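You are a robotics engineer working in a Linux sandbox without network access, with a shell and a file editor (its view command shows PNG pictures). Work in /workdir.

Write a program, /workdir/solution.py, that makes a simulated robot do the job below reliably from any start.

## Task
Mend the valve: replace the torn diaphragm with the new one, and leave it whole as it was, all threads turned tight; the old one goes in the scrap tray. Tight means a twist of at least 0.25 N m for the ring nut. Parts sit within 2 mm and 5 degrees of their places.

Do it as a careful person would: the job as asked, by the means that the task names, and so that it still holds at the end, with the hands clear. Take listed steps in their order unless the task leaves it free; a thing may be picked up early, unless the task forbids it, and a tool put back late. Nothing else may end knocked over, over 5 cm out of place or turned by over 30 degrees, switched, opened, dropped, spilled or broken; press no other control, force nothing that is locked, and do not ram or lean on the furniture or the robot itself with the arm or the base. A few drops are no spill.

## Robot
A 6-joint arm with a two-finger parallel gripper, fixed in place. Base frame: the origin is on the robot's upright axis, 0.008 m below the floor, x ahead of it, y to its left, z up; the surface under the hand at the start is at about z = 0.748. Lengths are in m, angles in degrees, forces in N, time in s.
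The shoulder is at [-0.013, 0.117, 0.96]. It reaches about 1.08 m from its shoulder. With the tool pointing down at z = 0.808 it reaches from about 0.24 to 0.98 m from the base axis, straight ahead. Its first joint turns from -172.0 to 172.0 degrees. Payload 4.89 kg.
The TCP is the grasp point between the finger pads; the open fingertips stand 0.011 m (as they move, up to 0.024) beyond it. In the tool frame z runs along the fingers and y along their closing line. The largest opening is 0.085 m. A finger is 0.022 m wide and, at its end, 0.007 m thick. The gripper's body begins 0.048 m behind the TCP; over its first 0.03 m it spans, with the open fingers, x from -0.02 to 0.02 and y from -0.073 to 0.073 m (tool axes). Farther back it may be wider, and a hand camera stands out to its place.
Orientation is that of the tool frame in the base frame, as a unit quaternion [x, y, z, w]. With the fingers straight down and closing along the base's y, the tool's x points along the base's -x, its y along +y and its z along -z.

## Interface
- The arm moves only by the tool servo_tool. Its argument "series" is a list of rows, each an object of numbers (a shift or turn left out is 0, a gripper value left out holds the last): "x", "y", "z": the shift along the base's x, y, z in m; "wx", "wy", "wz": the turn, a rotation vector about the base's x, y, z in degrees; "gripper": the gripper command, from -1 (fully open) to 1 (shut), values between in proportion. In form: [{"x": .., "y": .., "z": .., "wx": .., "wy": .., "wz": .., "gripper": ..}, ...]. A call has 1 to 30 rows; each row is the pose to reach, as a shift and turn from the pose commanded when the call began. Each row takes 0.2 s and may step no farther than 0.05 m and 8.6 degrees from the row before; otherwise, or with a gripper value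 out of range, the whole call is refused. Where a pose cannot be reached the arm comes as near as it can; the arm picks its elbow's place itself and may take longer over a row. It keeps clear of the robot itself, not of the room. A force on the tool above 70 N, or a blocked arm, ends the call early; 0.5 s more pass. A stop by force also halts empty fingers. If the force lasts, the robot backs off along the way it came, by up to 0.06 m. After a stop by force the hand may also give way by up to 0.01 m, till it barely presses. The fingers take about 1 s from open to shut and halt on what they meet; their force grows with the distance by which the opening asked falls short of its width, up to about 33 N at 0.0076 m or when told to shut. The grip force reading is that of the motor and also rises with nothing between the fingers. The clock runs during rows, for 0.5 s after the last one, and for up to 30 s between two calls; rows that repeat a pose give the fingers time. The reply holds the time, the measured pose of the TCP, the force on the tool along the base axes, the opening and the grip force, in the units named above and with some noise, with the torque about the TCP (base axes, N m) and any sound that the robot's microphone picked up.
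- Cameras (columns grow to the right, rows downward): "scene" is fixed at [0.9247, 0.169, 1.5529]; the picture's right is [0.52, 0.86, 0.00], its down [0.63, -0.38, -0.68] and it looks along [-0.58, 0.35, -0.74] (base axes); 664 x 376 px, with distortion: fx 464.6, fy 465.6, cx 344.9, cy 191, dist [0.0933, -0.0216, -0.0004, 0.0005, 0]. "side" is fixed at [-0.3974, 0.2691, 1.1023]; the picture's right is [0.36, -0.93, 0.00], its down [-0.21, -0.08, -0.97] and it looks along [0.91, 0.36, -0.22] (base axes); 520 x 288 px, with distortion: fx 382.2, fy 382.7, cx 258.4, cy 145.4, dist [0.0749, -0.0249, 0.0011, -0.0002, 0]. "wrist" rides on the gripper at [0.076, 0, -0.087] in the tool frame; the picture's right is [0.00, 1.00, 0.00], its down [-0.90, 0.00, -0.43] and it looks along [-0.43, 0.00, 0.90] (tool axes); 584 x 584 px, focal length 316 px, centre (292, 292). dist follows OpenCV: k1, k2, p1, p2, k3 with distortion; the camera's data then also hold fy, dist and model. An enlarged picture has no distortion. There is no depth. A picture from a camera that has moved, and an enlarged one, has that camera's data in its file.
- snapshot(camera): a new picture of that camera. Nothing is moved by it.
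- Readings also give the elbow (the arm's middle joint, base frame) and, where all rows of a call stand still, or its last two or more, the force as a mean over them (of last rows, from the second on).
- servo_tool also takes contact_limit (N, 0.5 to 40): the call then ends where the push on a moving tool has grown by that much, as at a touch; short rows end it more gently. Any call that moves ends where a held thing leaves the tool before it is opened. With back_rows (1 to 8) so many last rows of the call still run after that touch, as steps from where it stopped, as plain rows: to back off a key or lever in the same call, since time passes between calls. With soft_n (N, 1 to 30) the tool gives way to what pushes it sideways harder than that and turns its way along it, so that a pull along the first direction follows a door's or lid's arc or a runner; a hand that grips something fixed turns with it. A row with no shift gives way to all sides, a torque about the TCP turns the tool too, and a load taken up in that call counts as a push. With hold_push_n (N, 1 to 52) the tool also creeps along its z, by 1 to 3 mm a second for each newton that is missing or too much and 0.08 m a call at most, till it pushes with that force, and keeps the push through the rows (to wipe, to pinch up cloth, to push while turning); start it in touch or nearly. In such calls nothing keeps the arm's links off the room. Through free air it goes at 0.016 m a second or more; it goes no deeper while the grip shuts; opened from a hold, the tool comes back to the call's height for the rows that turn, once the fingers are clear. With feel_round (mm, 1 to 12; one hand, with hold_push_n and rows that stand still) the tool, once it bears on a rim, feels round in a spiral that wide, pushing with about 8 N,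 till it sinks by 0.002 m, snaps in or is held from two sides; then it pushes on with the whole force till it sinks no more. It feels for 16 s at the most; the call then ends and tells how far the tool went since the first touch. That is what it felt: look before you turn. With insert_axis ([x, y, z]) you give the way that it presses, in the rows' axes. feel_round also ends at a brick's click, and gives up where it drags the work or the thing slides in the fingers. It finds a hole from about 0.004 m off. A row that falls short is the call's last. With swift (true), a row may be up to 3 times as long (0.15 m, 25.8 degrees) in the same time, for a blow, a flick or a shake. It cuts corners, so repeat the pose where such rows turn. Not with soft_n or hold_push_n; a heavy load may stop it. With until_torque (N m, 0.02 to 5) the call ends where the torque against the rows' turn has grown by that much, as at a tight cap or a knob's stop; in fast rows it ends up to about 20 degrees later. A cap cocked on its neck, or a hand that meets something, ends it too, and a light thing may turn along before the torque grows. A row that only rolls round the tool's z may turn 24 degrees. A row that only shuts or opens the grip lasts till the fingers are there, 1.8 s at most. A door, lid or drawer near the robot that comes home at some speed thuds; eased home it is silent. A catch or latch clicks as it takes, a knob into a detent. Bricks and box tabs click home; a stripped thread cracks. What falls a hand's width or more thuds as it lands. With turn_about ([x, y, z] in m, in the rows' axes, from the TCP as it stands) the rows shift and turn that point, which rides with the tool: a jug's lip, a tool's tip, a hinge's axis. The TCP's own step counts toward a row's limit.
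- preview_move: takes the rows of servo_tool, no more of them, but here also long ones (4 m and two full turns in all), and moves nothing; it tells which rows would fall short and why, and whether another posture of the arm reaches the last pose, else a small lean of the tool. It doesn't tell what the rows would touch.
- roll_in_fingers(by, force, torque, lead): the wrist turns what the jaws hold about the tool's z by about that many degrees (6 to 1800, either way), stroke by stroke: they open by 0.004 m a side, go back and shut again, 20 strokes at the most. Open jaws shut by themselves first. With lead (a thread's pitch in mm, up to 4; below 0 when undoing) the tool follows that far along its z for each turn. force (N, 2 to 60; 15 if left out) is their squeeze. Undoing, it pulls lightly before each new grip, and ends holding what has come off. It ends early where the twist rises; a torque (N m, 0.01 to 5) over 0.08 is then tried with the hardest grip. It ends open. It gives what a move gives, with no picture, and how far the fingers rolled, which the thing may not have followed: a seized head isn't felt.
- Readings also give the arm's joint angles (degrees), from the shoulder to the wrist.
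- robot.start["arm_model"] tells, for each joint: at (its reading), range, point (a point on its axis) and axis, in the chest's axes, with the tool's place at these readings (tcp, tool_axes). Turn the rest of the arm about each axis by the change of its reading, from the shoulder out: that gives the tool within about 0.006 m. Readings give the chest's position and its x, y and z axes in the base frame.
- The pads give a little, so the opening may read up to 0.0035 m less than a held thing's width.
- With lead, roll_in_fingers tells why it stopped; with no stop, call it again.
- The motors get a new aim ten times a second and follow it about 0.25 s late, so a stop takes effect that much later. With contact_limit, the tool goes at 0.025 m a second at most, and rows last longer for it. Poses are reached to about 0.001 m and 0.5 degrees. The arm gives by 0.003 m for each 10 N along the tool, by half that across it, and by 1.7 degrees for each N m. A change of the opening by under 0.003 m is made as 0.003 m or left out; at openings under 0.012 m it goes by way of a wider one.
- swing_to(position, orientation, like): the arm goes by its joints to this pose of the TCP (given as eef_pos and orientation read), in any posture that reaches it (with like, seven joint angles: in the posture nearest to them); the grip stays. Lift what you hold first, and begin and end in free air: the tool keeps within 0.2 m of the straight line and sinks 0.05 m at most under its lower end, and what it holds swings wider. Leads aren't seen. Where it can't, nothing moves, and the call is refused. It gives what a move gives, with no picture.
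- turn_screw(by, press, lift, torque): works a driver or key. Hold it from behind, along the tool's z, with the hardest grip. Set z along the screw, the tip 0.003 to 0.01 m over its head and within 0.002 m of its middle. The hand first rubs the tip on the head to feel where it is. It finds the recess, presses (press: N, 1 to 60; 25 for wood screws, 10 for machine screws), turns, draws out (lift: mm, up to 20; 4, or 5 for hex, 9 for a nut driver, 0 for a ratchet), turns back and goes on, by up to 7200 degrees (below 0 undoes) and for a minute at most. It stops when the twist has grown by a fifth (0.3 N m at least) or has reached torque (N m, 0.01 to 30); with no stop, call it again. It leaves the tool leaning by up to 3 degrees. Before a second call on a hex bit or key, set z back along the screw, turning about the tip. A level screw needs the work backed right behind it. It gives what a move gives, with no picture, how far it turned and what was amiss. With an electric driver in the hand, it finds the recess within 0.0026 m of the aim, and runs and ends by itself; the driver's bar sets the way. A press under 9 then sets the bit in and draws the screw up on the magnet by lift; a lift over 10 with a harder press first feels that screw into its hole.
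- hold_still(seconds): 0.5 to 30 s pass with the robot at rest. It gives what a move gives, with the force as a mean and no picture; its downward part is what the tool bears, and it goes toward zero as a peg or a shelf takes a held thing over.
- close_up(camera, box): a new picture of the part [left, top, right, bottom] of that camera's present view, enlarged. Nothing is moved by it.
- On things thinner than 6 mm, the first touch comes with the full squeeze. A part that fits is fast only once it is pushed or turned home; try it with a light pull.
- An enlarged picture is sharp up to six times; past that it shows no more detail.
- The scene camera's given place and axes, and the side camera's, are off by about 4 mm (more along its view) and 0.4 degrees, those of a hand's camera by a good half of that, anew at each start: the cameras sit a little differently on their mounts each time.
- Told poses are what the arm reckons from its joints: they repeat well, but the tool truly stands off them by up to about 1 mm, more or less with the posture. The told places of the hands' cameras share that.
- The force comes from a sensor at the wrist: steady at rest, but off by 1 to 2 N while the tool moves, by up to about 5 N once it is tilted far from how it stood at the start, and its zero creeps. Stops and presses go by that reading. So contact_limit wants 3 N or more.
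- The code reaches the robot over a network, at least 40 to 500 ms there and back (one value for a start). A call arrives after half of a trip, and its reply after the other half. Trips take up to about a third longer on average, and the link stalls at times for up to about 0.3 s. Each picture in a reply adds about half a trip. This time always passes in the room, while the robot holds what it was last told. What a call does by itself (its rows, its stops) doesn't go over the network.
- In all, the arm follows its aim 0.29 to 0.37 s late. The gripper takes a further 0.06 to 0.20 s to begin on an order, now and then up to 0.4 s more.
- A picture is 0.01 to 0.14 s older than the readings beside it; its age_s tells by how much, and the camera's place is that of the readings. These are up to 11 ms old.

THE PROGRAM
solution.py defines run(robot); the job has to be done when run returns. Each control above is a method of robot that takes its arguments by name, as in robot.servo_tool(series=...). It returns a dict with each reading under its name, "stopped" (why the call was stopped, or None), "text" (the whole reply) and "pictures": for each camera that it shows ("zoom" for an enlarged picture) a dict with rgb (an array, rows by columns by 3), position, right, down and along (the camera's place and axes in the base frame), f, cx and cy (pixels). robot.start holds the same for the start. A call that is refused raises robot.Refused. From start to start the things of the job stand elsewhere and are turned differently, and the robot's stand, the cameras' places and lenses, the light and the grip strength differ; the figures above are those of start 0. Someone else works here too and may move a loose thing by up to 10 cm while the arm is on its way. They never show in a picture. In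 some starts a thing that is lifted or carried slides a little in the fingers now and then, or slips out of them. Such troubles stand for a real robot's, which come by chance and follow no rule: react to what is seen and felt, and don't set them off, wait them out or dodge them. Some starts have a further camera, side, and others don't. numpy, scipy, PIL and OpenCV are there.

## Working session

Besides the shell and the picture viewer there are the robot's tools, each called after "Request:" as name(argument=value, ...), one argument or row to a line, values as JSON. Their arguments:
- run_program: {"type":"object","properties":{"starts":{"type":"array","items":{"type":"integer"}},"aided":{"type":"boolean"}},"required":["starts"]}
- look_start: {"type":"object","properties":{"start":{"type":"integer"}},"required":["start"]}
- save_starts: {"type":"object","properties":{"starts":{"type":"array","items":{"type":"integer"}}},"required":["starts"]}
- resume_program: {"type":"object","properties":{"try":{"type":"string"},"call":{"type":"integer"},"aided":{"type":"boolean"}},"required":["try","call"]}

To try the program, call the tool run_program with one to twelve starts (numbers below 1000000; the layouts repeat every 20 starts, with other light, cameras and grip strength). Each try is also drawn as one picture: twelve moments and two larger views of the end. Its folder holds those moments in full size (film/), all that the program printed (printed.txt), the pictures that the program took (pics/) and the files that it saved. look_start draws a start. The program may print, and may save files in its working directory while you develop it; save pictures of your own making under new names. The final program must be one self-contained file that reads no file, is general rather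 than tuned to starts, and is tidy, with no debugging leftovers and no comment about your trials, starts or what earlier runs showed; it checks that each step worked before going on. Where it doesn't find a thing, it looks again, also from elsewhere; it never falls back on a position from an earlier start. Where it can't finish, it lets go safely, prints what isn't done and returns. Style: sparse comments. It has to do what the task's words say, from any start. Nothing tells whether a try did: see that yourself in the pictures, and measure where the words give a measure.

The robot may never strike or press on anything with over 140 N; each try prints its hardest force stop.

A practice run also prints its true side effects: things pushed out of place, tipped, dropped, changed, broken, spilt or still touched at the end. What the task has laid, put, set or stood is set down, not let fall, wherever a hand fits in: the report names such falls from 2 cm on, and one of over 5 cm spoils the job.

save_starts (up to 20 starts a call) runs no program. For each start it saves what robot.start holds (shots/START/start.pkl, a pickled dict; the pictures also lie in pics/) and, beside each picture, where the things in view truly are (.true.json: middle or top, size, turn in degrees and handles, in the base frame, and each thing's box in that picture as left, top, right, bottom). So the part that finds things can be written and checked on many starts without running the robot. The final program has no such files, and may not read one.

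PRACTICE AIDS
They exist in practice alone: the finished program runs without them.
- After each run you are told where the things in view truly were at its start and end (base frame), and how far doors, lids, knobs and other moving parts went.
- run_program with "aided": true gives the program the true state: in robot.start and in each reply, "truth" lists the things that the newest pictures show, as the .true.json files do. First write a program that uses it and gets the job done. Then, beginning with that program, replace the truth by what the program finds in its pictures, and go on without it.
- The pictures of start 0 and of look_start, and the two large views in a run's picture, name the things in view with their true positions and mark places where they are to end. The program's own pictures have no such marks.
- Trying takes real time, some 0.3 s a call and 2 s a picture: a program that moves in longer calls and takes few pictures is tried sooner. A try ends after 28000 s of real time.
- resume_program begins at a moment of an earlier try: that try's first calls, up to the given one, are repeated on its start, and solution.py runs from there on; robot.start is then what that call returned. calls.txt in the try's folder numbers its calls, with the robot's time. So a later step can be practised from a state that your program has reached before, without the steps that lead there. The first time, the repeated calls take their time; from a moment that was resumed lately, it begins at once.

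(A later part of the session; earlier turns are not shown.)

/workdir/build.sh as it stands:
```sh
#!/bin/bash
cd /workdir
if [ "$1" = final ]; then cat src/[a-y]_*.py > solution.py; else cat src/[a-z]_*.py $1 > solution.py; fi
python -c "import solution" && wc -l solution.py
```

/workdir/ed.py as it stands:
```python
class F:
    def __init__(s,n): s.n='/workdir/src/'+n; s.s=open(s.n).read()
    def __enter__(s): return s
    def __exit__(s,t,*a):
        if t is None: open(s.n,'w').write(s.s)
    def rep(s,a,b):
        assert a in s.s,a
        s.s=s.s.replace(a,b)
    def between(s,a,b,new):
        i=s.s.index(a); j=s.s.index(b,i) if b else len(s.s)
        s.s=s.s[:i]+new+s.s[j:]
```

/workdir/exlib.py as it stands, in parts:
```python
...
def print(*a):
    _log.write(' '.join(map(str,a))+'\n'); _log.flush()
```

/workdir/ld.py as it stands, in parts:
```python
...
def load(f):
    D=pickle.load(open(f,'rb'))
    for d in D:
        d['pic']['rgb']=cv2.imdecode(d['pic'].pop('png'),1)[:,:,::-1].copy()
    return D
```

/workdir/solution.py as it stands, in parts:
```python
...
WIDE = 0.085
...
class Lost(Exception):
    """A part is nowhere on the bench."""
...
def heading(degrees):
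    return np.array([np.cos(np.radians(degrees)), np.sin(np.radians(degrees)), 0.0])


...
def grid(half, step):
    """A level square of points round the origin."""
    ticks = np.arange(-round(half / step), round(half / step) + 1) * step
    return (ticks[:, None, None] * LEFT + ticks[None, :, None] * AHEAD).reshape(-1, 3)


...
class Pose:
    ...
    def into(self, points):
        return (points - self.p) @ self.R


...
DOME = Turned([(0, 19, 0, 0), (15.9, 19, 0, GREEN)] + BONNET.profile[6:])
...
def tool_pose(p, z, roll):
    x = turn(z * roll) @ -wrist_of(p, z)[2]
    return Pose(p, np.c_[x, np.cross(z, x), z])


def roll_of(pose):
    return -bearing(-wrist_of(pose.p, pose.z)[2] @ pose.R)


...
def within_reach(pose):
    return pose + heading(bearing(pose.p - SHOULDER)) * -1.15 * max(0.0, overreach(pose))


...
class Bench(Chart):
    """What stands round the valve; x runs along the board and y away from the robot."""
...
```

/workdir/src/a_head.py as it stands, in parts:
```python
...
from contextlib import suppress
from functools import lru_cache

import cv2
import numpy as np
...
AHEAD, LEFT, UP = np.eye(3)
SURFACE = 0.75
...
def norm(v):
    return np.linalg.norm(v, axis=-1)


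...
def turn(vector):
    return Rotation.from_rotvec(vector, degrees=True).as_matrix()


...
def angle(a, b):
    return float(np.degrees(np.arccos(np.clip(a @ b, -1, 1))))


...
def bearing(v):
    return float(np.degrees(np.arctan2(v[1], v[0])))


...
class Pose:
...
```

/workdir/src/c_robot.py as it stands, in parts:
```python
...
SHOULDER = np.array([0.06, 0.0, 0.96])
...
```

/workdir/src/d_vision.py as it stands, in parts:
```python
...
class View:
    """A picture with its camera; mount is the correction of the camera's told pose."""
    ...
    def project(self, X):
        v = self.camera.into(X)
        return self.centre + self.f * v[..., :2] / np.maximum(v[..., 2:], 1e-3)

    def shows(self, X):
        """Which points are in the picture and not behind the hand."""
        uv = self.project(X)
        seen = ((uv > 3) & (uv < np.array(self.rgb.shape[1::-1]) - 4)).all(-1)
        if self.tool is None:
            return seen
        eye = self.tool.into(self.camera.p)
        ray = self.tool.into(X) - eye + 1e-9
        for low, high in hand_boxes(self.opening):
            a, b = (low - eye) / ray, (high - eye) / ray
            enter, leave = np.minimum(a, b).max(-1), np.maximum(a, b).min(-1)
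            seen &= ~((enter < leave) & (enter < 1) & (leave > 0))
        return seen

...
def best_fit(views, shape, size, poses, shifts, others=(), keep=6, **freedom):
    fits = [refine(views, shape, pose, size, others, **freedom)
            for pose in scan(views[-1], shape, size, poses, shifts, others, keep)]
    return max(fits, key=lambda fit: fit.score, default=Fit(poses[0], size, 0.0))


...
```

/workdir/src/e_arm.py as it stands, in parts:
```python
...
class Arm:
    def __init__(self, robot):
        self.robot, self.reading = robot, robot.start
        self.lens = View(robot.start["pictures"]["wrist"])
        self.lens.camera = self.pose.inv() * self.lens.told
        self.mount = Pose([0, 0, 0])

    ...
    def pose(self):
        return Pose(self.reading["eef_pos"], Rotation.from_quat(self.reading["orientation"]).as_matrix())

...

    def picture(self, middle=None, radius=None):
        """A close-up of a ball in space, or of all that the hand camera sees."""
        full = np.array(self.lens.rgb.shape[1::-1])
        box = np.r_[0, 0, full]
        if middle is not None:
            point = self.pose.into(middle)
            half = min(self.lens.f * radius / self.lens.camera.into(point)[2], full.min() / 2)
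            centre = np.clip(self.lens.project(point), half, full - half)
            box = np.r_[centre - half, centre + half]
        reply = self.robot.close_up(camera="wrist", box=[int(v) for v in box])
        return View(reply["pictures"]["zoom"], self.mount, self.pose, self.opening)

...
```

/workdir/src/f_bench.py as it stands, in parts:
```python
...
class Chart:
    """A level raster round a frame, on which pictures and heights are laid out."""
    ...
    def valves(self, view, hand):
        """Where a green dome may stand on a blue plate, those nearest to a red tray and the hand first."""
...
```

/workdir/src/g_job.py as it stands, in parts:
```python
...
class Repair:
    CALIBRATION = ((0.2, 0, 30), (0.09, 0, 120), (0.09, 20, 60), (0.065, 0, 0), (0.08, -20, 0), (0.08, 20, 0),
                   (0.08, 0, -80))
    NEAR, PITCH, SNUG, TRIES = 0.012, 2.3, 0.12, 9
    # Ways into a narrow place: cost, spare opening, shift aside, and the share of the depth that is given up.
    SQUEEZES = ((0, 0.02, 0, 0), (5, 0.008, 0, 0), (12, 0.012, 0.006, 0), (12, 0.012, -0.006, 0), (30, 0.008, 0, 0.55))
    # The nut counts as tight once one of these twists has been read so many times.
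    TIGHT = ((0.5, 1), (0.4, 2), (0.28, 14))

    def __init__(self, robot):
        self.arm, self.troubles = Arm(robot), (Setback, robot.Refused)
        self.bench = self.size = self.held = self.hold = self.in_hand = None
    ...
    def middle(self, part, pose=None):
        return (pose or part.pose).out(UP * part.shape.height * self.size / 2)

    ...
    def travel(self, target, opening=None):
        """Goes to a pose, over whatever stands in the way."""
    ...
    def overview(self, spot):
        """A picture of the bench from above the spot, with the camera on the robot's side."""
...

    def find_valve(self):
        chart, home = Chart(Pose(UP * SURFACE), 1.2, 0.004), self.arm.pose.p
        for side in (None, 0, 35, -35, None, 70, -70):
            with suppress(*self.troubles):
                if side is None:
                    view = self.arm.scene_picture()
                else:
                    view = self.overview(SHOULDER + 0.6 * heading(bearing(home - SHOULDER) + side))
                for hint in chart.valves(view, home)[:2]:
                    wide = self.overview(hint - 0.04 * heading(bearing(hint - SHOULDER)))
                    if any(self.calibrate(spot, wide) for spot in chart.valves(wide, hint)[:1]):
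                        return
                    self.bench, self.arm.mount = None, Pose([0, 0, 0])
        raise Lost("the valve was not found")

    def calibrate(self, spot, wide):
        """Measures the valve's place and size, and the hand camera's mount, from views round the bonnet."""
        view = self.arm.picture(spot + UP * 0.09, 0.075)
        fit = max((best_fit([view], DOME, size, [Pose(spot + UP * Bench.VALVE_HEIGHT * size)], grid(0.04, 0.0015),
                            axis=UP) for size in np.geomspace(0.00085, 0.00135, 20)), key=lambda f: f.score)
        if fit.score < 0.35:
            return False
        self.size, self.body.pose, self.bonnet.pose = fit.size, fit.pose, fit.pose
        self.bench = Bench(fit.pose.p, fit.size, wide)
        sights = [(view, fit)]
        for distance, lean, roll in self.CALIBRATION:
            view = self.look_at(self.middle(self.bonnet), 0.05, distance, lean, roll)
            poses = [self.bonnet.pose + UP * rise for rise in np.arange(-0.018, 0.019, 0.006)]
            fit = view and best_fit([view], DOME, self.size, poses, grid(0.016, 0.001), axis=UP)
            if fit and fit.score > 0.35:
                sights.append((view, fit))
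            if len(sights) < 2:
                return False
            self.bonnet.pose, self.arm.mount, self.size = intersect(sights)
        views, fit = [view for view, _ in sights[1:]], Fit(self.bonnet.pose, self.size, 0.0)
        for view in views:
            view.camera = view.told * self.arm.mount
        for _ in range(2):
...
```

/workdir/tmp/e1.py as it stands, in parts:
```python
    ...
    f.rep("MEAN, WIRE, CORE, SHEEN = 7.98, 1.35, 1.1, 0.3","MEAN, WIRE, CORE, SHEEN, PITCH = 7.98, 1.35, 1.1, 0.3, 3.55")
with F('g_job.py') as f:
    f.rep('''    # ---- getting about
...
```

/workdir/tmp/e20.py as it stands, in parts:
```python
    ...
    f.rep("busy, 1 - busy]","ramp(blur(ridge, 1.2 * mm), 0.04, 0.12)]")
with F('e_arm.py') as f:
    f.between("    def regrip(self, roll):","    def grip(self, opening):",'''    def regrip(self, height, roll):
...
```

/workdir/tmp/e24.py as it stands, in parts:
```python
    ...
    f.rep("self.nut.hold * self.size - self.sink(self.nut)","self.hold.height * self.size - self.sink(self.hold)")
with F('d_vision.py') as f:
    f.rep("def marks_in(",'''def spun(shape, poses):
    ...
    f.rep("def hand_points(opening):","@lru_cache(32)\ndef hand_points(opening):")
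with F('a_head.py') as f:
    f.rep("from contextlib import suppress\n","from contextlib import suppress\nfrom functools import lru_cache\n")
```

View /workdir/tmp/m.png

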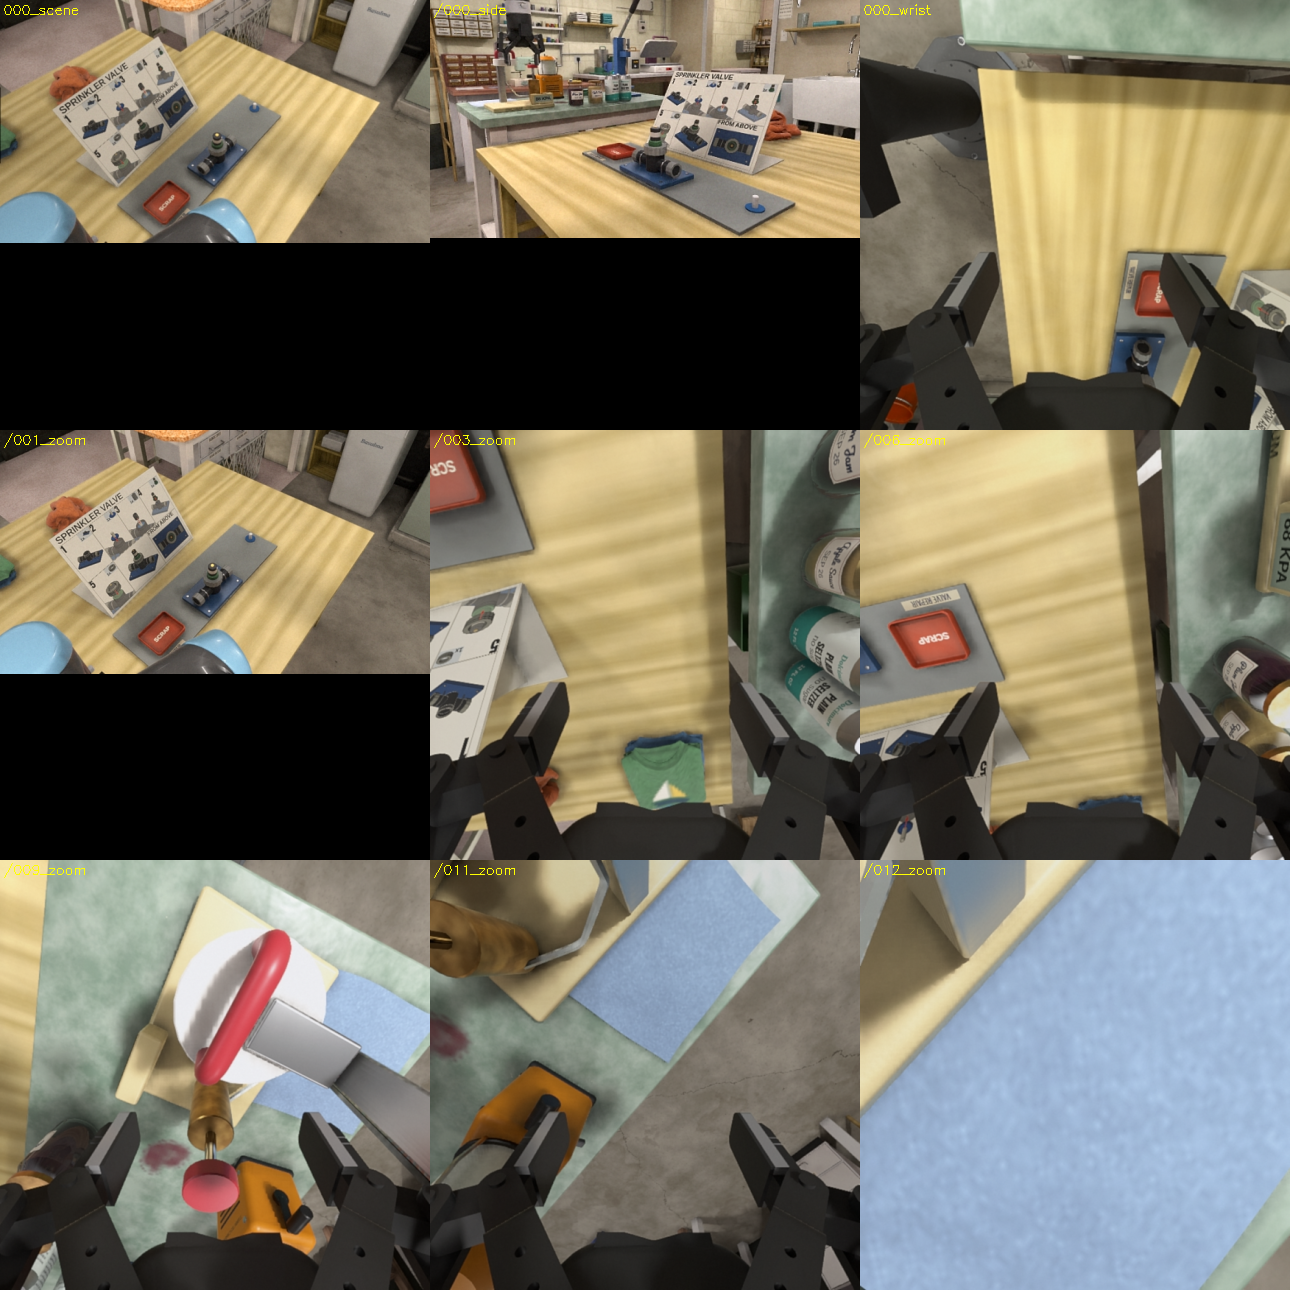

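Request:
save_starts(
  starts=[111,131,151,171,191,211,200,201,202,203,204,205,206,207,208,209,210,212,213,214],
)

```text
shots/111: start.pkl, pics/000_scene.true.json, pics/000_wrist.true.json, pics/000_side.true.json
shots/131: start.pkl, pics/000_scene.true.json, pics/000_wrist.true.json, pics/000_side.true.json
shots/151: start.pkl, pics/000_scene.true.json, pics/000_wrist.true.json, pics/000_side.true.json
shots/171: start.pkl, pics/000_scene.true.json, pics/000_wrist.true.json, pics/000_side.true.json
shots/191: start.pkl, pics/000_scene.true.json, pics/000_wrist.true.json, pics/000_side.true.json
shots/211: start.pkl, pics/000_scene.true.json, pics/000_wrist.true.json, pics/000_side.true.json
shots/200: start.pkl, pics/000_scene.true.json, pics/000_wrist.true.json, pics/000_side.true.json
shots/201: start.pkl, pics/000_scene.true.json, pics/000_wrist.true.json, pics/000_side.true.json
shots/202: start.pkl, pics/000_scene.true.json, pics/000_wrist.true.json, pics/000_side.true.json
shots/203: start.pkl, pics/000_scene.true.json, pics/000_wrist.true.json, pics/000_side.true.json
shots/204: start.pkl, pics/000_scene.true.json, pics/000_wrist.true.json, pics/000_side.true.json
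shots/205: start.pkl, pics/000_scene.true.json, pics/000_wrist.true.json, pics/000_side.true.json
shots/206: start.pkl, pics/000_scene.true.json, pics/000_wrist.true.json, pics/000_side.true.json
shots/207: start.pkl, pics/000_scene.true.json, pics/000_wrist.true.json, pics/000_side.true.json
shots/208: start.pkl, pics/000_scene.true.json, pics/000_wrist.true.json, pics/000_side.true.json
shots/209: start.pkl, pics/000_scene.true.json, pics/000_wrist.true.json, pics/000_side.true.json
shots/210: start.pkl, pics/000_scene.true.json, pics/000_wrist.true.json, pics/000_side.true.json
shots/212: start.pkl, pics/000_scene.true.json, pics/000_wrist.true.json, pics/000_side.true.json
shots/213: start.pkl, pics/000_scene.true.json, pics/000_wrist.true.json, pics/000_side.true.json
shots/214: start.pkl, pics/000_scene.true.json, pics/000_wrist.true.json, pics/000_side.true.json
```

```bash
cd /workdir && ls shots | tr '\n' ' '; cat ld.py; grep -l "valves(" *.py
```

```text
0 1 10 11 111 12 13 131 14 15 151 16 17 171 18 19 191 2 200 201 202 203 204 205 206 207 208 209 210 211 212 213 214 3 4 5 6 7 8 9 import pickle,cv2,numpy as np
SA=[0,2,3,6,7,9,11,12,13,14,15,17]
def load(f):
    D=pickle.load(open(f,'rb'))
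    for d in D:
        d['pic']['rgb']=cv2.imdecode(d['pic'].pop('png'),1)[:,:,::-1].copy()
    return D
solution.py
```

```bash
cd /workdir && cat > tmp/o4.py <<'E'
from vt import *
import json,sys,os
chart=Chart(Pose(UP*SURFACE),1.2,0.004)
def truth(s,name):
    for fn in glob.glob(f'shots/{s}/pics/*.true.json'):
        d=json.load(open(fn)); d=d if isinstance(d,list) else d.get('things',d)
        for t in d:
            if t['name']==name: return np.array(t['centre'])
for s in sorted(map(int,os.listdir('shots')),key=lambda s:(s%20,s)):
    st=pickle.load(open(f'shots/{s}/start.pkl','rb')); home=np.array(st['eef_pos']); v=truth(s,'valve bonnet')
    view=View(st['pictures']['scene']); H=chart.valves(view,home)
    print(s,home.round(2),v.round(2),'db %.0f'%(bearing(v-SHOULDER)-bearing(home-SHOULDER)),'cam',view.camera.p.round(2),[int(norm((h-v)[:2])*1000) for h in H][:6])
E
python tmp/o4.py
```

```text
0 [0.37 0.35 1.04] [0.43 0.56 0.85] db 8 cam [0.92 0.17 1.55] [13]
200 [0.18 0.5  1.05] [0.43 0.56 0.85] db -20 cam [ 1.52 -0.22  1.86] [24, 1299]
1 [0.45 0.44 1.06] [0.54 0.6  0.85] db 2 cam [1.48 0.43 1.73] [9]
201 [0.24 0.51 1.04] [0.54 0.6  0.85] db -20 cam [1.48 0.33 1.7 ] [9, 484]
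2 [0.34 0.47 1.08] [0.48 0.7  0.84] db 0 cam [1.14 0.31 1.89] [15, 986, 1022]
202 [0.45 0.47 1.02] [0.48 0.7  0.84] db 9 cam [1.16 0.55 1.47] [15, 948]
3 [0.52 0.29 1.04] [0.62 0.63 0.84] db 16 cam [1.31 0.54 1.43] [20]
203 [0.49 0.38 1.03] [0.62 0.63 0.84] db 7 cam [1.31 0.45 1.33] [11]
4 [0.34 0.54 1.05] [0.53 0.6  0.84] db -11 cam [1.1  0.16 1.84] [12, 847, 1032]
204 [0.24 0.59 1.09] [0.53 0.6  0.84] db -21 cam [1.   0.31 1.52] [14, 1267]
5 [0.34 0.36 1.08] [0.52 0.65 0.84] db 3 cam [1.29 0.47 1.78] [27, 1165, 1189, 1581]
205 [0.2  0.53 1.02] [0.52 0.65 0.84] db -21 cam [1.16 0.6  1.4 ] [24]
6 [0.42 0.37 1.01] [0.4  0.56 0.84] db 13 cam [1.01 0.35 1.43] [21]
206 [0.35 0.29 1.  ] [0.4  0.56 0.84] db 15 cam [1.08 0.48 1.33] [31]
7 [0.06 0.62 1.  ] [0.52 0.48 0.84] db -44 cam [ 0.9  -0.01  1.43] [12, 312]
207 [0.4  0.38 1.04] [0.52 0.48 0.84] db -2 cam [-0.46  0.33  1.63] [32]
8 [0.51 0.31 1.07] [0.59 0.53 0.85] db 10 cam [1.17 0.31 1.41] [10]
208 [0.21 0.41 1.1 ] [0.59 0.53 0.85] db -25 cam [1.03 0.25 1.53] [4, 263]
9 [0.14 0.57 1.01] [0.66 0.48 0.84] db -43 cam [0.93 0.13 1.65] [15, 1196, 293, 1279, 915]
209 [0.47 0.44 1.02] [0.66 0.48 0.84] db -8 cam [-0.42  0.39  1.55] [17]
10 [0.41 0.28 1.1 ] [0.42 0.5  0.84] db 15 cam [0.99 0.37 1.46] [9]
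210 [0.09 0.54 1.02] [0.42 0.5  0.84] db -33 cam [0.94 0.37 1.51] [9]
11 [0.42 0.19 1.09] [0.57 0.6  0.85] db 21 cam [0.08 0.3  1.59] [17, 666]
111 [0.08 0.45 1.04] [0.57 0.6  0.85] db -39 cam [0.08 0.21 1.63] [555]
131 [0.32 0.54 1.01] [0.57 0.6  0.85] db -15 cam [1.05 0.36 1.55] [21, 264, 1075, 1154]
151 [0.45 0.39 1.01] [0.57 0.6  0.85] db 4 cam [1.29 0.29 1.8 ] [4, 274, 1066]
171 [0.47 0.36 1.09] [0.57 0.6  0.85] db 8 cam [-0.06  0.42  1.37] [15]
191 [0.4  0.48 1.05] [0.57 0.6  0.85] db -6 cam [1.16 0.31 1.42] [27, 266]
211 [0.18 0.46 1.1 ] [0.57 0.6  0.85] db -26 cam [1.14 0.24 1.91] [16, 253, 1085]
12 [0.55 0.12 1.03] [0.46 0.47 0.84] db 35 cam [1.47 0.21 1.59] [9]
212 [0.06 0.45 1.02] [0.46 0.47 0.84] db -40 cam [1.09 0.43 1.56] [12, 997]
13 [0.13 0.58 1.  ] [0.56 0.71 0.83] db -28 cam [1.   0.39 1.5 ] [22, 1263]
213 [0.37 0.34 1.  ] [0.56 0.71 0.83] db 7 cam [-0.24  0.37  1.81] [10, 552, 602]
14 [0.16 0.58 1.02] [0.52 0.54 0.84] db -30 cam [ 0.82 -0.03  1.35] [18]
214 [0.61 0.12 1.01] [0.52 0.54 0.84] db 37 cam [1.07 0.13 1.49] [24]
15 [0.42 0.49 1.05] [0.49 0.64 0.84] db 3 cam [1.04 0.42 1.46] [29, 1168, 961]
16 [0.22 0.52 1.07] [0.49 0.64 0.84] db -17 cam [1.18 0.54 1.36] [16]
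17 [0.57 0.13 1.06] [0.58 0.61 0.84] db 35 cam [0.01 0.35 1.6 ] [15]
18 [-0.07  0.54  1.07] [0.45 0.57 0.84] db -48 cam [1.14 0.08 1.69] [15]
19 [0.35 0.27 1.06] [0.61 0.55 0.85] db 1 cam [0.9  0.13 1.57] [11, 274]
```

```bash
cd /workdir && cat > tmp/e2.py <<'E'
from ed import F
with F('e_arm.py') as f:
    f.rep('''        self.lens = View(robot.start["pictures"]["wrist"])
''','''        self.lens, self.scene = (View(robot.start["pictures"][camera]) for camera in ("wrist", "scene"))
''')
    f.between("    def picture(self, middle=None",None,'''    def picture(self, middle=None, radius=None):
        """A close-up of a ball in space, or of all that the hand camera sees."""
        box = self.lens.box(None if middle is None else self.pose.into(middle), radius)
        return View(self.robot.close_up(camera="wrist", box=box)["pictures"]["zoom"], self.mount, self.pose, self.opening)

    def scene_picture(self, middle=None, radius=None):
        return View(self.robot.close_up(camera="scene", box=self.scene.box(middle, radius))["pictures"]["zoom"])


''')
with F('d_vision.py') as f:
    f.rep('''    def shows(self, X):''','''    def box(self, middle, radius):
        """The part of the picture round a ball in space; without one, all of it."""
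        full = np.array(self.rgb.shape[1::-1])
        if middle is None:
            return [0, 0, *full.tolist()]
        half = np.clip(self.f * radius / self.camera.into(middle)[2], 12, full.min() / 2)
        centre = np.clip(self.project(middle), half, full - half)
        return np.r_[centre - half, centre + half].astype(int).tolist()

    def shows(self, X):''')
with F('g_job.py') as f:
    f.between("    def find_valve(self):","        self.size, self.body.pose, self.bonnet.pose = fit.size",'''    def find_valve(self):
        """The room is unknown, so the hand only rises and turns until a close-up has shown the valve."""
        chart, home = Chart(Pose(UP * SURFACE), 1.2, 0.004), self.arm.pose.p
        for roll in (None, 0, None, 50, -50, 100, -100):
            with suppress(*self.troubles):
                if roll is not None:
                    self.travel(within_reach(tool_pose(np.r_[home[:2], SURFACE + 0.45], -UP, roll)), WIDE)
                camera = self.arm.scene_picture if roll is None else self.arm.picture
                for hint in chart.valves(camera(), home)[:3]:
                    if self.sight_dome(camera, hint)[1].score > self.SIGHTED:
                        wide = self.overview(hint - 0.04 * heading(bearing(hint - SHOULDER)))
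                        if any(self.calibrate(spot, wide) for spot in chart.valves(wide, hint)[:1] + [hint]):
                            return
                        self.bench, self.arm.mount = None, Pose([0, 0, 0])
        raise Lost("the valve was not found")

    def sight_dome(self, camera, spot):
        view = camera(spot + UP * 0.09, 0.075)
        return view, max((best_fit([view], DOME, size, [Pose(spot + UP * Bench.VALVE_HEIGHT * size)], grid(0.05, 0.0015),
                                   axis=UP) for size in np.geomspace(0.00085, 0.00135, 20)), key=lambda fit: fit.score)

    def calibrate(self, spot, wide):
        """Measures the valve's place and size, and the hand camera's mount, from views round the bonnet."""
        view, fit = self.sight_dome(self.arm.picture, spot)
        if fit.score < self.SIGHTED:
            return False
''')
    f.rep("if fit and fit.score > 0.35:","if fit and fit.score > self.SIGHTED:")
    f.rep("NEAR, PITCH, SNUG, TRIES = 0.012, 2.3, 0.12, 9","NEAR, SIGHTED, PITCH, SNUG, TRIES = 0.012, 0.35, 2.3, 0.12, 9")
E
python tmp/e2.py && cat > tmp/probe.py <<'E'

def run(robot):
    import pickle
    rep = Repair(robot); arm = rep.arm
    chart, home = Chart(Pose(UP * SURFACE), 1.2, 0.004), arm.pose.p
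    v = np.array([t['centre'] for t in robot.start['truth'] if t['name'] == 'valve bonnet'][0])
    out = open('probe.txt', 'w'); saved = []
    for roll in (None, 0, 50, -50):
        if roll is not None:
            rep.travel(within_reach(tool_pose(np.r_[home[:2], SURFACE + 0.45], -UP, roll)), WIDE)
        camera = arm.scene_picture if roll is None else arm.picture
        res = []
        for hint in chart.valves(camera(), home)[:3]:
            view, fit = rep.sight_dome(camera, hint)
            res.append('%d:%.2f' % (norm((hint - v)[:2]) * 1000, fit.score))
        out.write(f'{roll} {" ".join(res)} | '); out.flush()
E
./build.sh final && cat tmp/probe.py >> solution.py
```

```text
1370 solution.py
```

Request:
run_program(
  starts=[111,200,205,207,209,211,212,214,18,7],
  aided=true,
)

```text
start 111: the program ran to its end; ended at 21 s after 11 calls; force stops 0; side effects: none; picture: runs/022_start111/film.png
truly, at the start (base frame, m): diaphragm middle [0.847, 0.624, 0.762], turned -146.0 degrees; valve bonnet middle [0.573, 0.595, 0.846], turned -2.0 degrees; ring nut middle [0.573, 0.595, 0.82], turned -2.0 degrees; scrap tray top [0.358, 0.624, 0.751], turned -2.0 degrees; jar sealer head middle [-0.218, 0.48, 1.038], slid to 0.0003 (shut 0.0, open 0.038); jar sealer pump middle [-0.244, 0.604, 1.004], slid to -0.0 (shut 0.0, open 0.043); jar sealer middle [-0.226, 0.529, 0.977], turned 88.0 degrees; canning lid middle [-0.117, 0.739, 0.943], turned 78.0 degrees; new plum jam jar middle [-0.117, 0.739, 0.892], turned 78.0 degrees; scrap tray middle [0.358, 0.624, 0.757], turned -2.0 degrees; canning lid middle [-0.113, 0.839, 0.943], turned 78.0 degrees
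truly, at the end (base frame, m): diaphragm middle [0.847, 0.624, 0.762], turned -146.0 degrees; valve bonnet middle [0.573, 0.595, 0.846], turned -2.0 degrees; ring nut middle [0.573, 0.595, 0.82], turned -2.0 degrees; scrap tray top [0.358, 0.624, 0.751], turned -2.0 degrees; jar sealer head middle [-0.218, 0.48, 1.038], slid to 0.0003 (shut 0.0, open 0.038); jar sealer pump middle [-0.244, 0.604, 1.004], slid to -0.0 (shut 0.0, open 0.043); canning lid middle [-0.117, 0.739, 0.943], turned 78.0 degrees
truly, parts that move: jar sealer head slides from 0 (shut) to 38 (open) mm: 0.3 at the start, 0.3 to 0.3 on the way, 0.3 at the end; jar sealer pump slides from 0 (shut) to 43 (open) mm: -0 at the start, -0 to -0 on the way, -0 at the end

start 200: the program ran to its end; ended at 19 s after 13 calls; force stops 0; side effects: none; picture: runs/022_start200/film.png
truly, at the start (base frame, m): diaphragm middle [0.659, 0.49, 0.766], turned 24.0 degrees; valve bonnet middle [0.428, 0.557, 0.846], turned 2.0 degrees; ring nut middle [0.428, 0.557, 0.823], turned 2.0 degrees; scrap tray top [0.229, 0.57, 0.762], turned 2.0 degrees; scrap tray middle [0.229, 0.57, 0.767], turned 2.0 degrees; sprinkler valve body middle [0.428, 0.557, 0.79], turned 2.0 degrees; valve repair board middle [0.427, 0.596, 0.753], turned 2.0 degrees
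truly, at the end (base frame, m): diaphragm middle [0.659, 0.49, 0.766], turned 24.0 degrees; valve bonnet middle [0.428, 0.557, 0.846], turned 2.0 degrees; ring nut middle [0.428, 0.557, 0.823], turned 2.0 degrees; scrap tray top [0.229, 0.57, 0.762], turned 2.0 degrees; scrap tray middle [0.229, 0.57, 0.767], turned 2.0 degrees

start 205: the program ran to its end; ended at 17 s after 12 calls; force stops 0; side effects: none; picture: runs/022_start205/film.png
truly, at the start (base frame, m): diaphragm middle [0.729, 0.688, 0.755], turned -56.0 degrees; valve bonnet middle [0.515, 0.651, 0.835], turned 5.0 degrees; ring nut middle [0.515, 0.651, 0.811], turned 5.0 degrees; scrap tray top [0.294, 0.649, 0.746], turned 5.0 degrees; scrap tray middle [0.294, 0.649, 0.752], turned 5.0 degrees; canning lid middle [-0.188, 0.698, 0.939], turned 85.0 degrees; sprinkler valve body middle [0.515, 0.652, 0.776], turned 5.0 degrees; new plum jam jar middle [-0.188, 0.698, 0.887], turned 85.0 degrees
truly, at the end (base frame, m): diaphragm middle [0.729, 0.688, 0.755], turned -56.0 degrees; valve bonnet middle [0.515, 0.651, 0.835], turned 5.0 degrees; ring nut middle [0.515, 0.651, 0.811], turned 5.0 degrees; scrap tray top [0.294, 0.649, 0.746], turned 5.0 degrees

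start 207: the program ran to its end; ended at 22 s after 12 calls; force stops 0; side effects: none; picture: runs/022_start207/film.png
truly, at the start (base frame, m): diaphragm middle [0.728, 0.416, 0.757], turned 134.0 degrees; valve bonnet middle [0.516, 0.475, 0.836], turned -5.0 degrees; ring nut middle [0.516, 0.475, 0.812], turned -5.0 degrees; scrap tray top [0.32, 0.512, 0.747], turned -5.0 degrees; sprinkler valve body middle [0.516, 0.475, 0.777], turned -5.0 degrees; scrap tray middle [0.32, 0.512, 0.753], turned -5.0 degrees; valve repair board middle [0.519, 0.514, 0.738], turned -5.0 degrees
truly, at the end (base frame, m): diaphragm middle [0.728, 0.416, 0.757], turned 134.0 degrees; valve bonnet middle [0.516, 0.475, 0.836], turned -5.0 degrees; ring nut middle [0.516, 0.475, 0.812], turned -5.0 degrees; scrap tray top [0.32, 0.512, 0.747], turned -5.0 degrees

start 209: the program ran to its end; ended at 18 s after 12 calls; force stops 0; side effects: none; picture: runs/022_start209/film.png
truly, at the start (base frame, m): diaphragm middle [0.855, 0.352, 0.751], turned 5.0 degrees; valve bonnet middle [0.655, 0.48, 0.843], turned -5.0 degrees; ring nut middle [0.655, 0.48, 0.817], turned -5.0 degrees; scrap tray top [0.462, 0.515, 0.749], turned -5.0 degrees; scrap tray middle [0.462, 0.515, 0.754], turned -5.0 degrees; sprinkler valve body middle [0.655, 0.48, 0.78], turned -5.0 degrees; valve repair board middle [0.659, 0.517, 0.741], turned -5.0 degrees; valve leaflet middle [0.571, 0.809, 0.869], turned -15.0 degrees
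truly, at the end (base frame, m): diaphragm middle [0.855, 0.352, 0.751], turned 5.0 degrees; valve bonnet middle [0.655, 0.48, 0.843], turned -5.0 degrees; ring nut middle [0.655, 0.48, 0.817], turned -5.0 degrees; scrap tray top [0.462, 0.515, 0.749], turned -5.0 degrees

start 211: the program ran to its end; ended at 17 s after 13 calls; force stops 0; side effects: none; picture: runs/022_start211/film.png
truly, at the start (base frame, m): diaphragm middle [0.847, 0.624, 0.762], turned -146.0 degrees; valve bonnet middle [0.573, 0.595, 0.846], turned -2.0 degrees; ring nut middle [0.573, 0.595, 0.82], turned -2.0 degrees; scrap tray top [0.358, 0.624, 0.751], turned -2.0 degrees; jar sealer head middle [-0.218, 0.48, 1.038], slid to 0.0003 (shut 0.0, open 0.038); scrap tray middle [0.358, 0.624, 0.757], turned -2.0 degrees; canning lid middle [-0.117, 0.739, 0.943], turned 78.0 degrees
truly, at the end (base frame, m): diaphragm middle [0.847, 0.624, 0.762], turned -146.0 degrees; valve bonnet middle [0.573, 0.595, 0.846], turned -2.0 degrees; ring nut middle [0.573, 0.595, 0.82], turned -2.0 degrees; scrap tray top [0.358, 0.624, 0.751], turned -2.0 degrees; jar sealer head middle [-0.218, 0.48, 1.038], slid to 0.0003 (shut 0.0, open 0.038)
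truly, parts that move: jar sealer head slides from 0 (shut) to 38 (open) mm: 0.3 at the start, 0.3 to 0.3 on the way, 0.3 at the end

start 212: the program ran to its end; ended at 21 s after 14 calls; force stops 0; side effects: none; picture: runs/022_start212/film.png
truly, at the start (base frame, m): diaphragm middle [0.722, 0.409, 0.756], turned -153.0 degrees; valve bonnet middle [0.46, 0.472, 0.839], turned -2.0 degrees; ring nut middle [0.46, 0.472, 0.814], turned -2.0 degrees; scrap tray top [0.262, 0.5, 0.746], turned -2.0 degrees; canning lid middle [-0.23, 0.614, 0.952], turned 78.0 degrees; scrap tray middle [0.262, 0.5, 0.752], turned -2.0 degrees; new plum jam jar middle [-0.23, 0.614, 0.894], turned 78.0 degrees; canning lid middle [-0.226, 0.714, 0.952], turned 78.0 degrees; jar sealer head middle [-0.331, 0.359, 1.016], slid to 0.0002 (shut 0.0, open 0.035); new apple sauce jar middle [-0.226, 0.714, 0.894], turned 78.0 degrees; jar sealer pump middle [-0.355, 0.473, 0.986], slid to -0.0 (shut 0.0, open 0.039); jar sealer middle [-0.338, 0.403, 0.96], turned 88.0 degrees
truly, at the end (base frame, m): diaphragm middle [0.722, 0.409, 0.756], turned -153.0 degrees; valve bonnet middle [0.46, 0.472, 0.839], turned -2.0 degrees; ring nut middle [0.46, 0.472, 0.814], turned -2.0 degrees; scrap tray top [0.262, 0.5, 0.746], turned -2.0 degrees; canning lid middle [-0.23, 0.614, 0.952], turned 78.0 degrees; jar sealer head middle [-0.331, 0.359, 1.016], slid to 0.0002 (shut 0.0, open 0.035)
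truly, parts that move: jar sealer head slides from 0 (shut) to 35 (open) mm: 0.2 at the start, 0.2 to 0.2 on the way, 0.2 at the end; jar sealer pump slides from 0 (shut) to 39 (open) mm: -0 at the start, -0 to -0 on the way, -0 at the end

start 214: the program ran to its end; ended at 13 s after 9 calls; force stops 0; side effects: none; picture: runs/022_start214/film.png
truly, at the start (base frame, m): diaphragm middle [0.74, 0.513, 0.76], turned 51.0 degrees; valve bonnet middle [0.519, 0.539, 0.839], turned 1.0 degrees; ring nut middle [0.519, 0.539, 0.814], turned 1.0 degrees; scrap tray top [0.312, 0.555, 0.75], turned 1.0 degrees
truly, at the end (base frame, m): diaphragm middle [0.74, 0.513, 0.76], turned 51.0 degrees; valve bonnet middle [0.519, 0.539, 0.839], turned 1.0 degrees; ring nut middle [0.519, 0.539, 0.814], turned 1.0 degrees; scrap tray top [0.312, 0.555, 0.75], turned 1.0 degrees

start 18: the program ran to its end; ended at 18 s after 12 calls; force stops 0; side effects: none; picture: runs/022_start18/film.png
truly, at the start (base frame, m): diaphragm middle [0.687, 0.568, 0.76], turned -107.0 degrees; valve bonnet middle [0.447, 0.574, 0.842], turned 2.0 degrees; ring nut middle [0.447, 0.574, 0.817], turned 2.0 degrees; scrap tray top [0.234, 0.589, 0.75], turned 2.0 degrees; canning lid middle [-0.251, 0.671, 0.953], turned 82.0 degrees; new plum jam jar middle [-0.251, 0.671, 0.896], turned 82.0 degrees; jar sealer head middle [-0.335, 0.41, 1.015], slid to 0.0002 (shut 0.0, open 0.034); jar sealer pump middle [-0.366, 0.519, 0.985], slid to -0.0 (shut 0.0, open 0.038); canning lid middle [-0.254, 0.771, 0.953], turned 82.0 degrees; new apple sauce jar middle [-0.254, 0.771, 0.896], turned 82.0 degrees; jar sealer middle [-0.345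, 0.453, 0.96], turned 92.0 degrees; empty can middle [-0.247, 0.856, 0.894], turned 102.0 degrees; scrap tray middle [0.234, 0.589, 0.755], turned 2.0 degrees
truly, at the end (base frame, m): diaphragm middle [0.687, 0.568, 0.76], turned -107.0 degrees; valve bonnet middle [0.447, 0.574, 0.842], turned 2.0 degrees; ring nut middle [0.447, 0.574, 0.817], turned 2.0 degrees; scrap tray top [0.234, 0.589, 0.75], turned 2.0 degrees; canning lid middle [-0.251, 0.671, 0.953], turned 82.0 degrees; jar sealer head middle [-0.335, 0.41, 1.015], slid to 0.0002 (shut 0.0, open 0.034); jar sealer pump middle [-0.366, 0.519, 0.985], slid to -0.0 (shut 0.0, open 0.038); new plum jam jar middle [-0.251, 0.671, 0.896], turned 82.0 degrees; canning lid middle [-0.254, 0.771, 0.953], turned 82.0 degrees; new apple sauce jar middle [-0.254, 0.771, 0.896], turned 82.0 degrees; jar sealer middle [-0.345, 0.453, 0.96], turned 92.0 degrees
truly, parts that move: jar sealer head slides from 0 (shut) to 34 (open) mm: 0.2 at the start, 0.2 to 0.2 on the way, 0.2 at the end; jar sealer pump slides from 0 (shut) to 38 (open) mm: -0 at the start, -0 to -0 on the way, -0 at the end

start 7: the program ran to its end; ended at 19 s after 13 calls; force stops 0; side effects: none; picture: runs/022_start7/film.png
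truly, at the start (base frame, m): diaphragm middle [0.728, 0.416, 0.757], turned 134.0 degrees; valve bonnet middle [0.516, 0.475, 0.836], turned -5.0 degrees; ring nut middle [0.516, 0.475, 0.812], turned -5.0 degrees; scrap tray top [0.32, 0.512, 0.747], turned -5.0 degrees; canning lid middle [-0.166, 0.651, 0.941], turned 75.0 degrees; new plum jam jar middle [-0.166, 0.651, 0.888], turned 75.0 degrees; canning lid middle [-0.157, 0.751, 0.941], turned 75.0 degrees; new apple sauce jar middle [-0.157, 0.751, 0.888], turned 75.0 degrees; empty can middle [-0.139, 0.834, 0.898], turned 95.0 degrees; empty can middle [-0.133, 0.909, 0.898], turned 55.0 degrees; scrap tray middle [0.32, 0.512, 0.753], turned -5.0 degrees; jar sealer pump middle [-0.298, 0.514, 0.982], slid to -0.0 (shut 0.0, open 0.038); jar sealer head middle [-0.28, 0.402, 1.011], slid to 0.0002 (shut 0.0, open 0.034); jar sealer middle [-0.285, 0.446, 0.957], turned 85.0 degrees; empty can middle [-0.217, 0.917, 0.898], turned 135.0 degrees
truly, at the end (base frame, m): diaphragm middle [0.728, 0.416, 0.757], turned 134.0 degrees; valve bonnet middle [0.516, 0.475, 0.836], turned -5.0 degrees; ring nut middle [0.516, 0.475, 0.812], turned -5.0 degrees; scrap tray top [0.32, 0.512, 0.747], turned -5.0 degrees; canning lid middle [-0.166, 0.651, 0.941], turned 75.0 degrees; canning lid middle [-0.157, 0.751, 0.941], turned 75.0 degrees; new plum jam jar middle [-0.166, 0.651, 0.888], turned 75.0 degrees; new apple sauce jar middle [-0.157, 0.751, 0.888], turned 75.0 degrees; empty can middle [-0.139, 0.834, 0.898], turned 95.0 degrees; jar sealer pump middle [-0.298, 0.514, 0.982], slid to -0.0 (shut 0.0, open 0.038)
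truly, parts that move: jar sealer pump slides from 0 (shut) to 38 (open) mm: -0 at the start, -0 to -0 on the way, -0 at the end; jar sealer head slides from 0 (shut) to 34 (open) mm: 0.2 at the start, 0.2 to 0.2 on the way, 0.2 at the end
```

```bash
cd /workdir && for r in runs/021_*; do echo "${r#runs/021_start}: $(cat $r/probe.txt)"; done
```

```text
runs/021_*: cat: 'runs/021_*/probe.txt': No such file or directory
```

```bash
cd /workdir && for r in runs/022_*; do echo "${r#runs/022_start}: $(cat $r/probe.txt)"; done
```

```text
111: None 540:0.07 | 0 12:0.77 | 50 9:0.76 | -50 1121:0.16 | 
18: None 15:0.80 275:0.22 | 0 47:0.00 | 50  | -50 201:0.09 1084:0.00 | 
200: None 24:0.74 1263:0.19 | 0 7:0.68 | 50 11:0.72 302:0.25 | -50 8:0.66 | 
205: None 25:0.75 | 0 24:0.23 | 50 20:0.77 | -50 20:0.75 261:0.20 | 
207: None 33:0.76 | 0 15:0.75 | 50 14:0.78 | -50 14:0.80 294:0.25 | 
209: None 17:0.74 | 0 19:0.64 | 50 18:0.66 | -50 17:0.64 288:0.21 | 
211: None 16:0.74 1050:0.14 | 0 1:0.00 | 50 18:0.77 | -50 13:0.45 246:0.22 | 
212: None 12:0.81 293:0.26 990:0.17 | 0 16:0.75 | 50 14:0.71 | -50 24:0.27 1092:0.00 | 
214: None 24:0.77 | 0  | 50  | -50 21:0.75 | 
7: None 19:0.71 310:0.21 1234:0.18 | 0 42:0.00 | 50 22:0.00 | -50 194:0.00 | 
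```

```bash
cd /workdir && cat > tmp/e3.py <<'E'
from ed import F
with F('g_job.py') as f:
    f.between("    def find_valve(self):","    def sight_dome(",'''    def find_valve(self):
        """The room is unknown, so the hand only rises and turns until a close-up has shown the valve."""
        chart, home = Chart(Pose(UP * SURFACE), 1.2, 0.004), self.arm.pose
        perch, outward = np.r_[home.p[:2], SURFACE + 0.45], heading(bearing(home.p - SHOULDER))
        outlooks = [within_reach(tool_pose(perch, turn(outward * lean) @ -UP, roll))
                    for roll in (0, 50, -50) for lean in (0, -30, 30)]
        for pose, camera in product([home] + outlooks, (self.arm.scene_picture, self.arm.picture)):
            with suppress(*self.troubles):
                self.travel(pose, WIDE)
                hints = chart.valves(camera(), home.p)[:3]
                for hint in (hint for hint in hints if self.sight_dome(camera, hint)[1].score > DOME.enough):
                    wide = self.overview(hint - 0.04 * heading(bearing(hint - SHOULDER)))
                    if any(self.calibrate(spot, wide) for spot in chart.valves(wide, hint)[:1] + [hint]):
                        return
                    self.bench, self.arm.mount = None, Pose([0, 0, 0])
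        raise Lost("the valve was not found")

''')
with F('a_head.py') as f:
    f.rep("from functools import lru_cache\n","from functools import lru_cache\nfrom itertools import product\n")
E
python tmp/e3.py && cat > tmp/probe.py <<'E'

def run(robot):
    rep = Repair(robot); arm = rep.arm
    v = np.array([t['centre'] for t in robot.start['truth'] if t['name'] == 'valve bonnet'][0])
    out = open('probe.txt', 'w')
    sd = rep.sight_dome
    def sight(camera, hint):
        view, fit = sd(camera, hint); scene = camera == arm.scene_picture
        out.write('%s%.0f/%.0f %d:%.2f | ' % ('S' if scene else 'W', angle(arm.pose.z, -UP), roll_of(arm.pose), norm((hint - v)[:2]) * 1000, fit.score)); out.flush()
        return view, fit._replace(score=0) if scene else fit
    rep.sight_dome = sight
    rep.find_valve()
    out.write('err %s' % np.round((rep.middle(rep.bonnet) - v) * 1000, 1))
E
./build.sh final && cat tmp/probe.py >> solution.py
```

```text
1372 solution.py
```

Request:
run_program(
  starts=[211,214,18,7,205],
  aided=true,
)

```text
start 211: the program ran to its end; ended at 37 s after 26 calls; force stops 0; side effects: none; picture: runs/023_start211/film.png
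truly, at the start (base frame, m): diaphragm middle [0.847, 0.624, 0.762], turned -146.0 degrees; valve bonnet middle [0.573, 0.595, 0.846], turned -2.0 degrees; ring nut middle [0.573, 0.595, 0.82], turned -2.0 degrees; scrap tray top [0.358, 0.624, 0.751], turned -2.0 degrees; jar sealer head middle [-0.218, 0.48, 1.038], slid to 0.0003 (shut 0.0, open 0.038); scrap tray middle [0.358, 0.624, 0.757], turned -2.0 degrees; canning lid middle [-0.117, 0.739, 0.943], turned 78.0 degrees
truly, at the end (base frame, m): diaphragm middle [0.847, 0.624, 0.762], turned -146.0 degrees; valve bonnet middle [0.573, 0.595, 0.846], turned -2.0 degrees; ring nut middle [0.573, 0.595, 0.82], turned -2.0 degrees; scrap tray top [0.358, 0.624, 0.751], turned -2.0 degrees; sprinkler valve body middle [0.573, 0.595, 0.783], turned -2.0 degrees; valve repair board middle [0.574, 0.635, 0.743], turned -2.0 degrees; scrap tray middle [0.358, 0.624, 0.757], turned -2.0 degrees; valve leaflet middle [0.518, 0.894, 0.871], turned 2.0 degrees
truly, parts that move: jar sealer head slides from 0 (shut) to 38 (open) mm: 0.3 at the start, 0.3 to 0.3 on the way, 0.3 at the end

start 214: the program ran to its end; ended at 64 s after 44 calls; force stops 0; side effects: none; picture: runs/023_start214/film.png
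truly, at the start (base frame, m): diaphragm middle [0.74, 0.513, 0.76], turned 51.0 degrees; valve bonnet middle [0.519, 0.539, 0.839], turned 1.0 degrees; ring nut middle [0.519, 0.539, 0.814], turned 1.0 degrees; scrap tray top [0.312, 0.555, 0.75], turned 1.0 degrees
truly, at the end (base frame, m): diaphragm middle [0.74, 0.513, 0.76], turned 51.0 degrees; valve bonnet middle [0.519, 0.539, 0.839], turned 1.0 degrees; ring nut middle [0.519, 0.539, 0.814], turned 1.0 degrees; scrap tray top [0.312, 0.555, 0.75], turned 1.0 degrees; sprinkler valve body middle [0.519, 0.539, 0.78], turned 1.0 degrees; valve repair board middle [0.518, 0.578, 0.741], turned 1.0 degrees; scrap tray middle [0.312, 0.555, 0.756], turned 1.0 degrees

start 18: the program ran to its end; ended at 63 s after 43 calls; force stops 0; side effects: none; picture: runs/023_start18/film.png
truly, at the start (base frame, m): diaphragm middle [0.687, 0.568, 0.76], turned -107.0 degrees; valve bonnet middle [0.447, 0.574, 0.842], turned 2.0 degrees; ring nut middle [0.447, 0.574, 0.817], turned 2.0 degrees; scrap tray top [0.234, 0.589, 0.75], turned 2.0 degrees; canning lid middle [-0.251, 0.671, 0.953], turned 82.0 degrees; new plum jam jar middle [-0.251, 0.671, 0.896], turned 82.0 degrees; jar sealer head middle [-0.335, 0.41, 1.015], slid to 0.0002 (shut 0.0, open 0.034); jar sealer pump middle [-0.366, 0.519, 0.985], slid to -0.0 (shut 0.0, open 0.038); canning lid middle [-0.254, 0.771, 0.953], turned 82.0 degrees; new apple sauce jar middle [-0.254, 0.771, 0.896], turned 82.0 degrees; jar sealer middle [-0.345, 0.453, 0.96], turned 92.0 degrees; empty can middle [-0.247, 0.856, 0.894], turned 102.0 degrees; scrap tray middle [0.234, 0.589, 0.755], turned 2.0 degrees
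truly, at the end (base frame, m): diaphragm middle [0.687, 0.568, 0.76], turned -107.0 degrees; valve bonnet middle [0.447, 0.574, 0.842], turned 2.0 degrees; ring nut middle [0.447, 0.574, 0.817], turned 2.0 degrees; scrap tray top [0.234, 0.589, 0.75], turned 2.0 degrees; sprinkler valve body middle [0.447, 0.574, 0.781], turned 2.0 degrees; valve repair board middle [0.446, 0.616, 0.741], turned 2.0 degrees; scrap tray middle [0.234, 0.589, 0.755], turned 2.0 degrees; valve leaflet middle [0.482, 0.894, 0.869], turned -9.0 degrees
truly, parts that move: jar sealer head slides from 0 (shut) to 34 (open) mm: 0.2 at the start, 0.2 to 0.2 on the way, 0.2 at the end; jar sealer pump slides from 0 (shut) to 38 (open) mm: -0 at the start, -0 to -0 on the way, -0 at the end

start 7: the program ran to its end; ended at 60 s after 40 calls; force stops 0; side effects: none; picture: runs/023_start7/film.png
truly, at the start (base frame, m): diaphragm middle [0.728, 0.416, 0.757], turned 134.0 degrees; valve bonnet middle [0.516, 0.475, 0.836], turned -5.0 degrees; ring nut middle [0.516, 0.475, 0.812], turned -5.0 degrees; scrap tray top [0.32, 0.512, 0.747], turned -5.0 degrees; canning lid middle [-0.166, 0.651, 0.941], turned 75.0 degrees; new plum jam jar middle [-0.166, 0.651, 0.888], turned 75.0 degrees; canning lid middle [-0.157, 0.751, 0.941], turned 75.0 degrees; new apple sauce jar middle [-0.157, 0.751, 0.888], turned 75.0 degrees; empty can middle [-0.139, 0.834, 0.898], turned 95.0 degrees; empty can middle [-0.133, 0.909, 0.898], turned 55.0 degrees; scrap tray middle [0.32, 0.512, 0.753], turned -5.0 degrees; jar sealer pump middle [-0.298, 0.514, 0.982], slid to -0.0 (shut 0.0, open 0.038); jar sealer head middle [-0.28, 0.402, 1.011], slid to 0.0002 (shut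 0.0, open 0.034); jar sealer middle [-0.285, 0.446, 0.957], turned 85.0 degrees; empty can middle [-0.217, 0.917, 0.898], turned 135.0 degrees
truly, at the end (base frame, m): diaphragm middle [0.728, 0.416, 0.757], turned 134.0 degrees; valve bonnet middle [0.516, 0.475, 0.836], turned -5.0 degrees; ring nut middle [0.516, 0.475, 0.812], turned -5.0 degrees; scrap tray top [0.32, 0.512, 0.747], turned -5.0 degrees; sprinkler valve body middle [0.516, 0.475, 0.777], turned -5.0 degrees; valve repair board middle [0.519, 0.514, 0.738], turned -5.0 degrees; scrap tray middle [0.32, 0.512, 0.753], turned -5.0 degrees; valve leaflet middle [0.446, 0.812, 0.866], turned -14.0 degrees
truly, parts that move: jar sealer pump slides from 0 (shut) to 38 (open) mm: -0 at the start, -0 to -0 on the way, -0 at the end; jar sealer head slides from 0 (shut) to 34 (open) mm: 0.2 at the start, 0.2 to 0.2 on the way, 0.2 at the end

start 205: the program ran to its end; ended at 53 s after 38 calls; force stops 0; side effects: none; picture: runs/023_start205/film.png
truly, at the start (base frame, m): diaphragm middle [0.729, 0.688, 0.755], turned -56.0 degrees; valve bonnet middle [0.515, 0.651, 0.835], turned 5.0 degrees; ring nut middle [0.515, 0.651, 0.811], turned 5.0 degrees; scrap tray top [0.294, 0.649, 0.746], turned 5.0 degrees; scrap tray middle [0.294, 0.649, 0.752], turned 5.0 degrees; canning lid middle [-0.188, 0.698, 0.939], turned 85.0 degrees; sprinkler valve body middle [0.515, 0.652, 0.776], turned 5.0 degrees; new plum jam jar middle [-0.188, 0.698, 0.887], turned 85.0 degrees
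truly, at the end (base frame, m): diaphragm middle [0.729, 0.688, 0.755], turned -56.0 degrees; valve bonnet middle [0.515, 0.651, 0.835], turned 5.0 degrees; ring nut middle [0.515, 0.651, 0.811], turned 5.0 degrees; scrap tray top [0.294, 0.649, 0.746], turned 5.0 degrees; sprinkler valve body middle [0.515, 0.652, 0.776], turned 5.0 degrees; valve repair board middle [0.511, 0.69, 0.737], turned 5.0 degrees; scrap tray middle [0.294, 0.649, 0.752], turned 5.0 degrees; valve leaflet middle [0.477, 0.973, 0.865], turned 16.0 degrees
```

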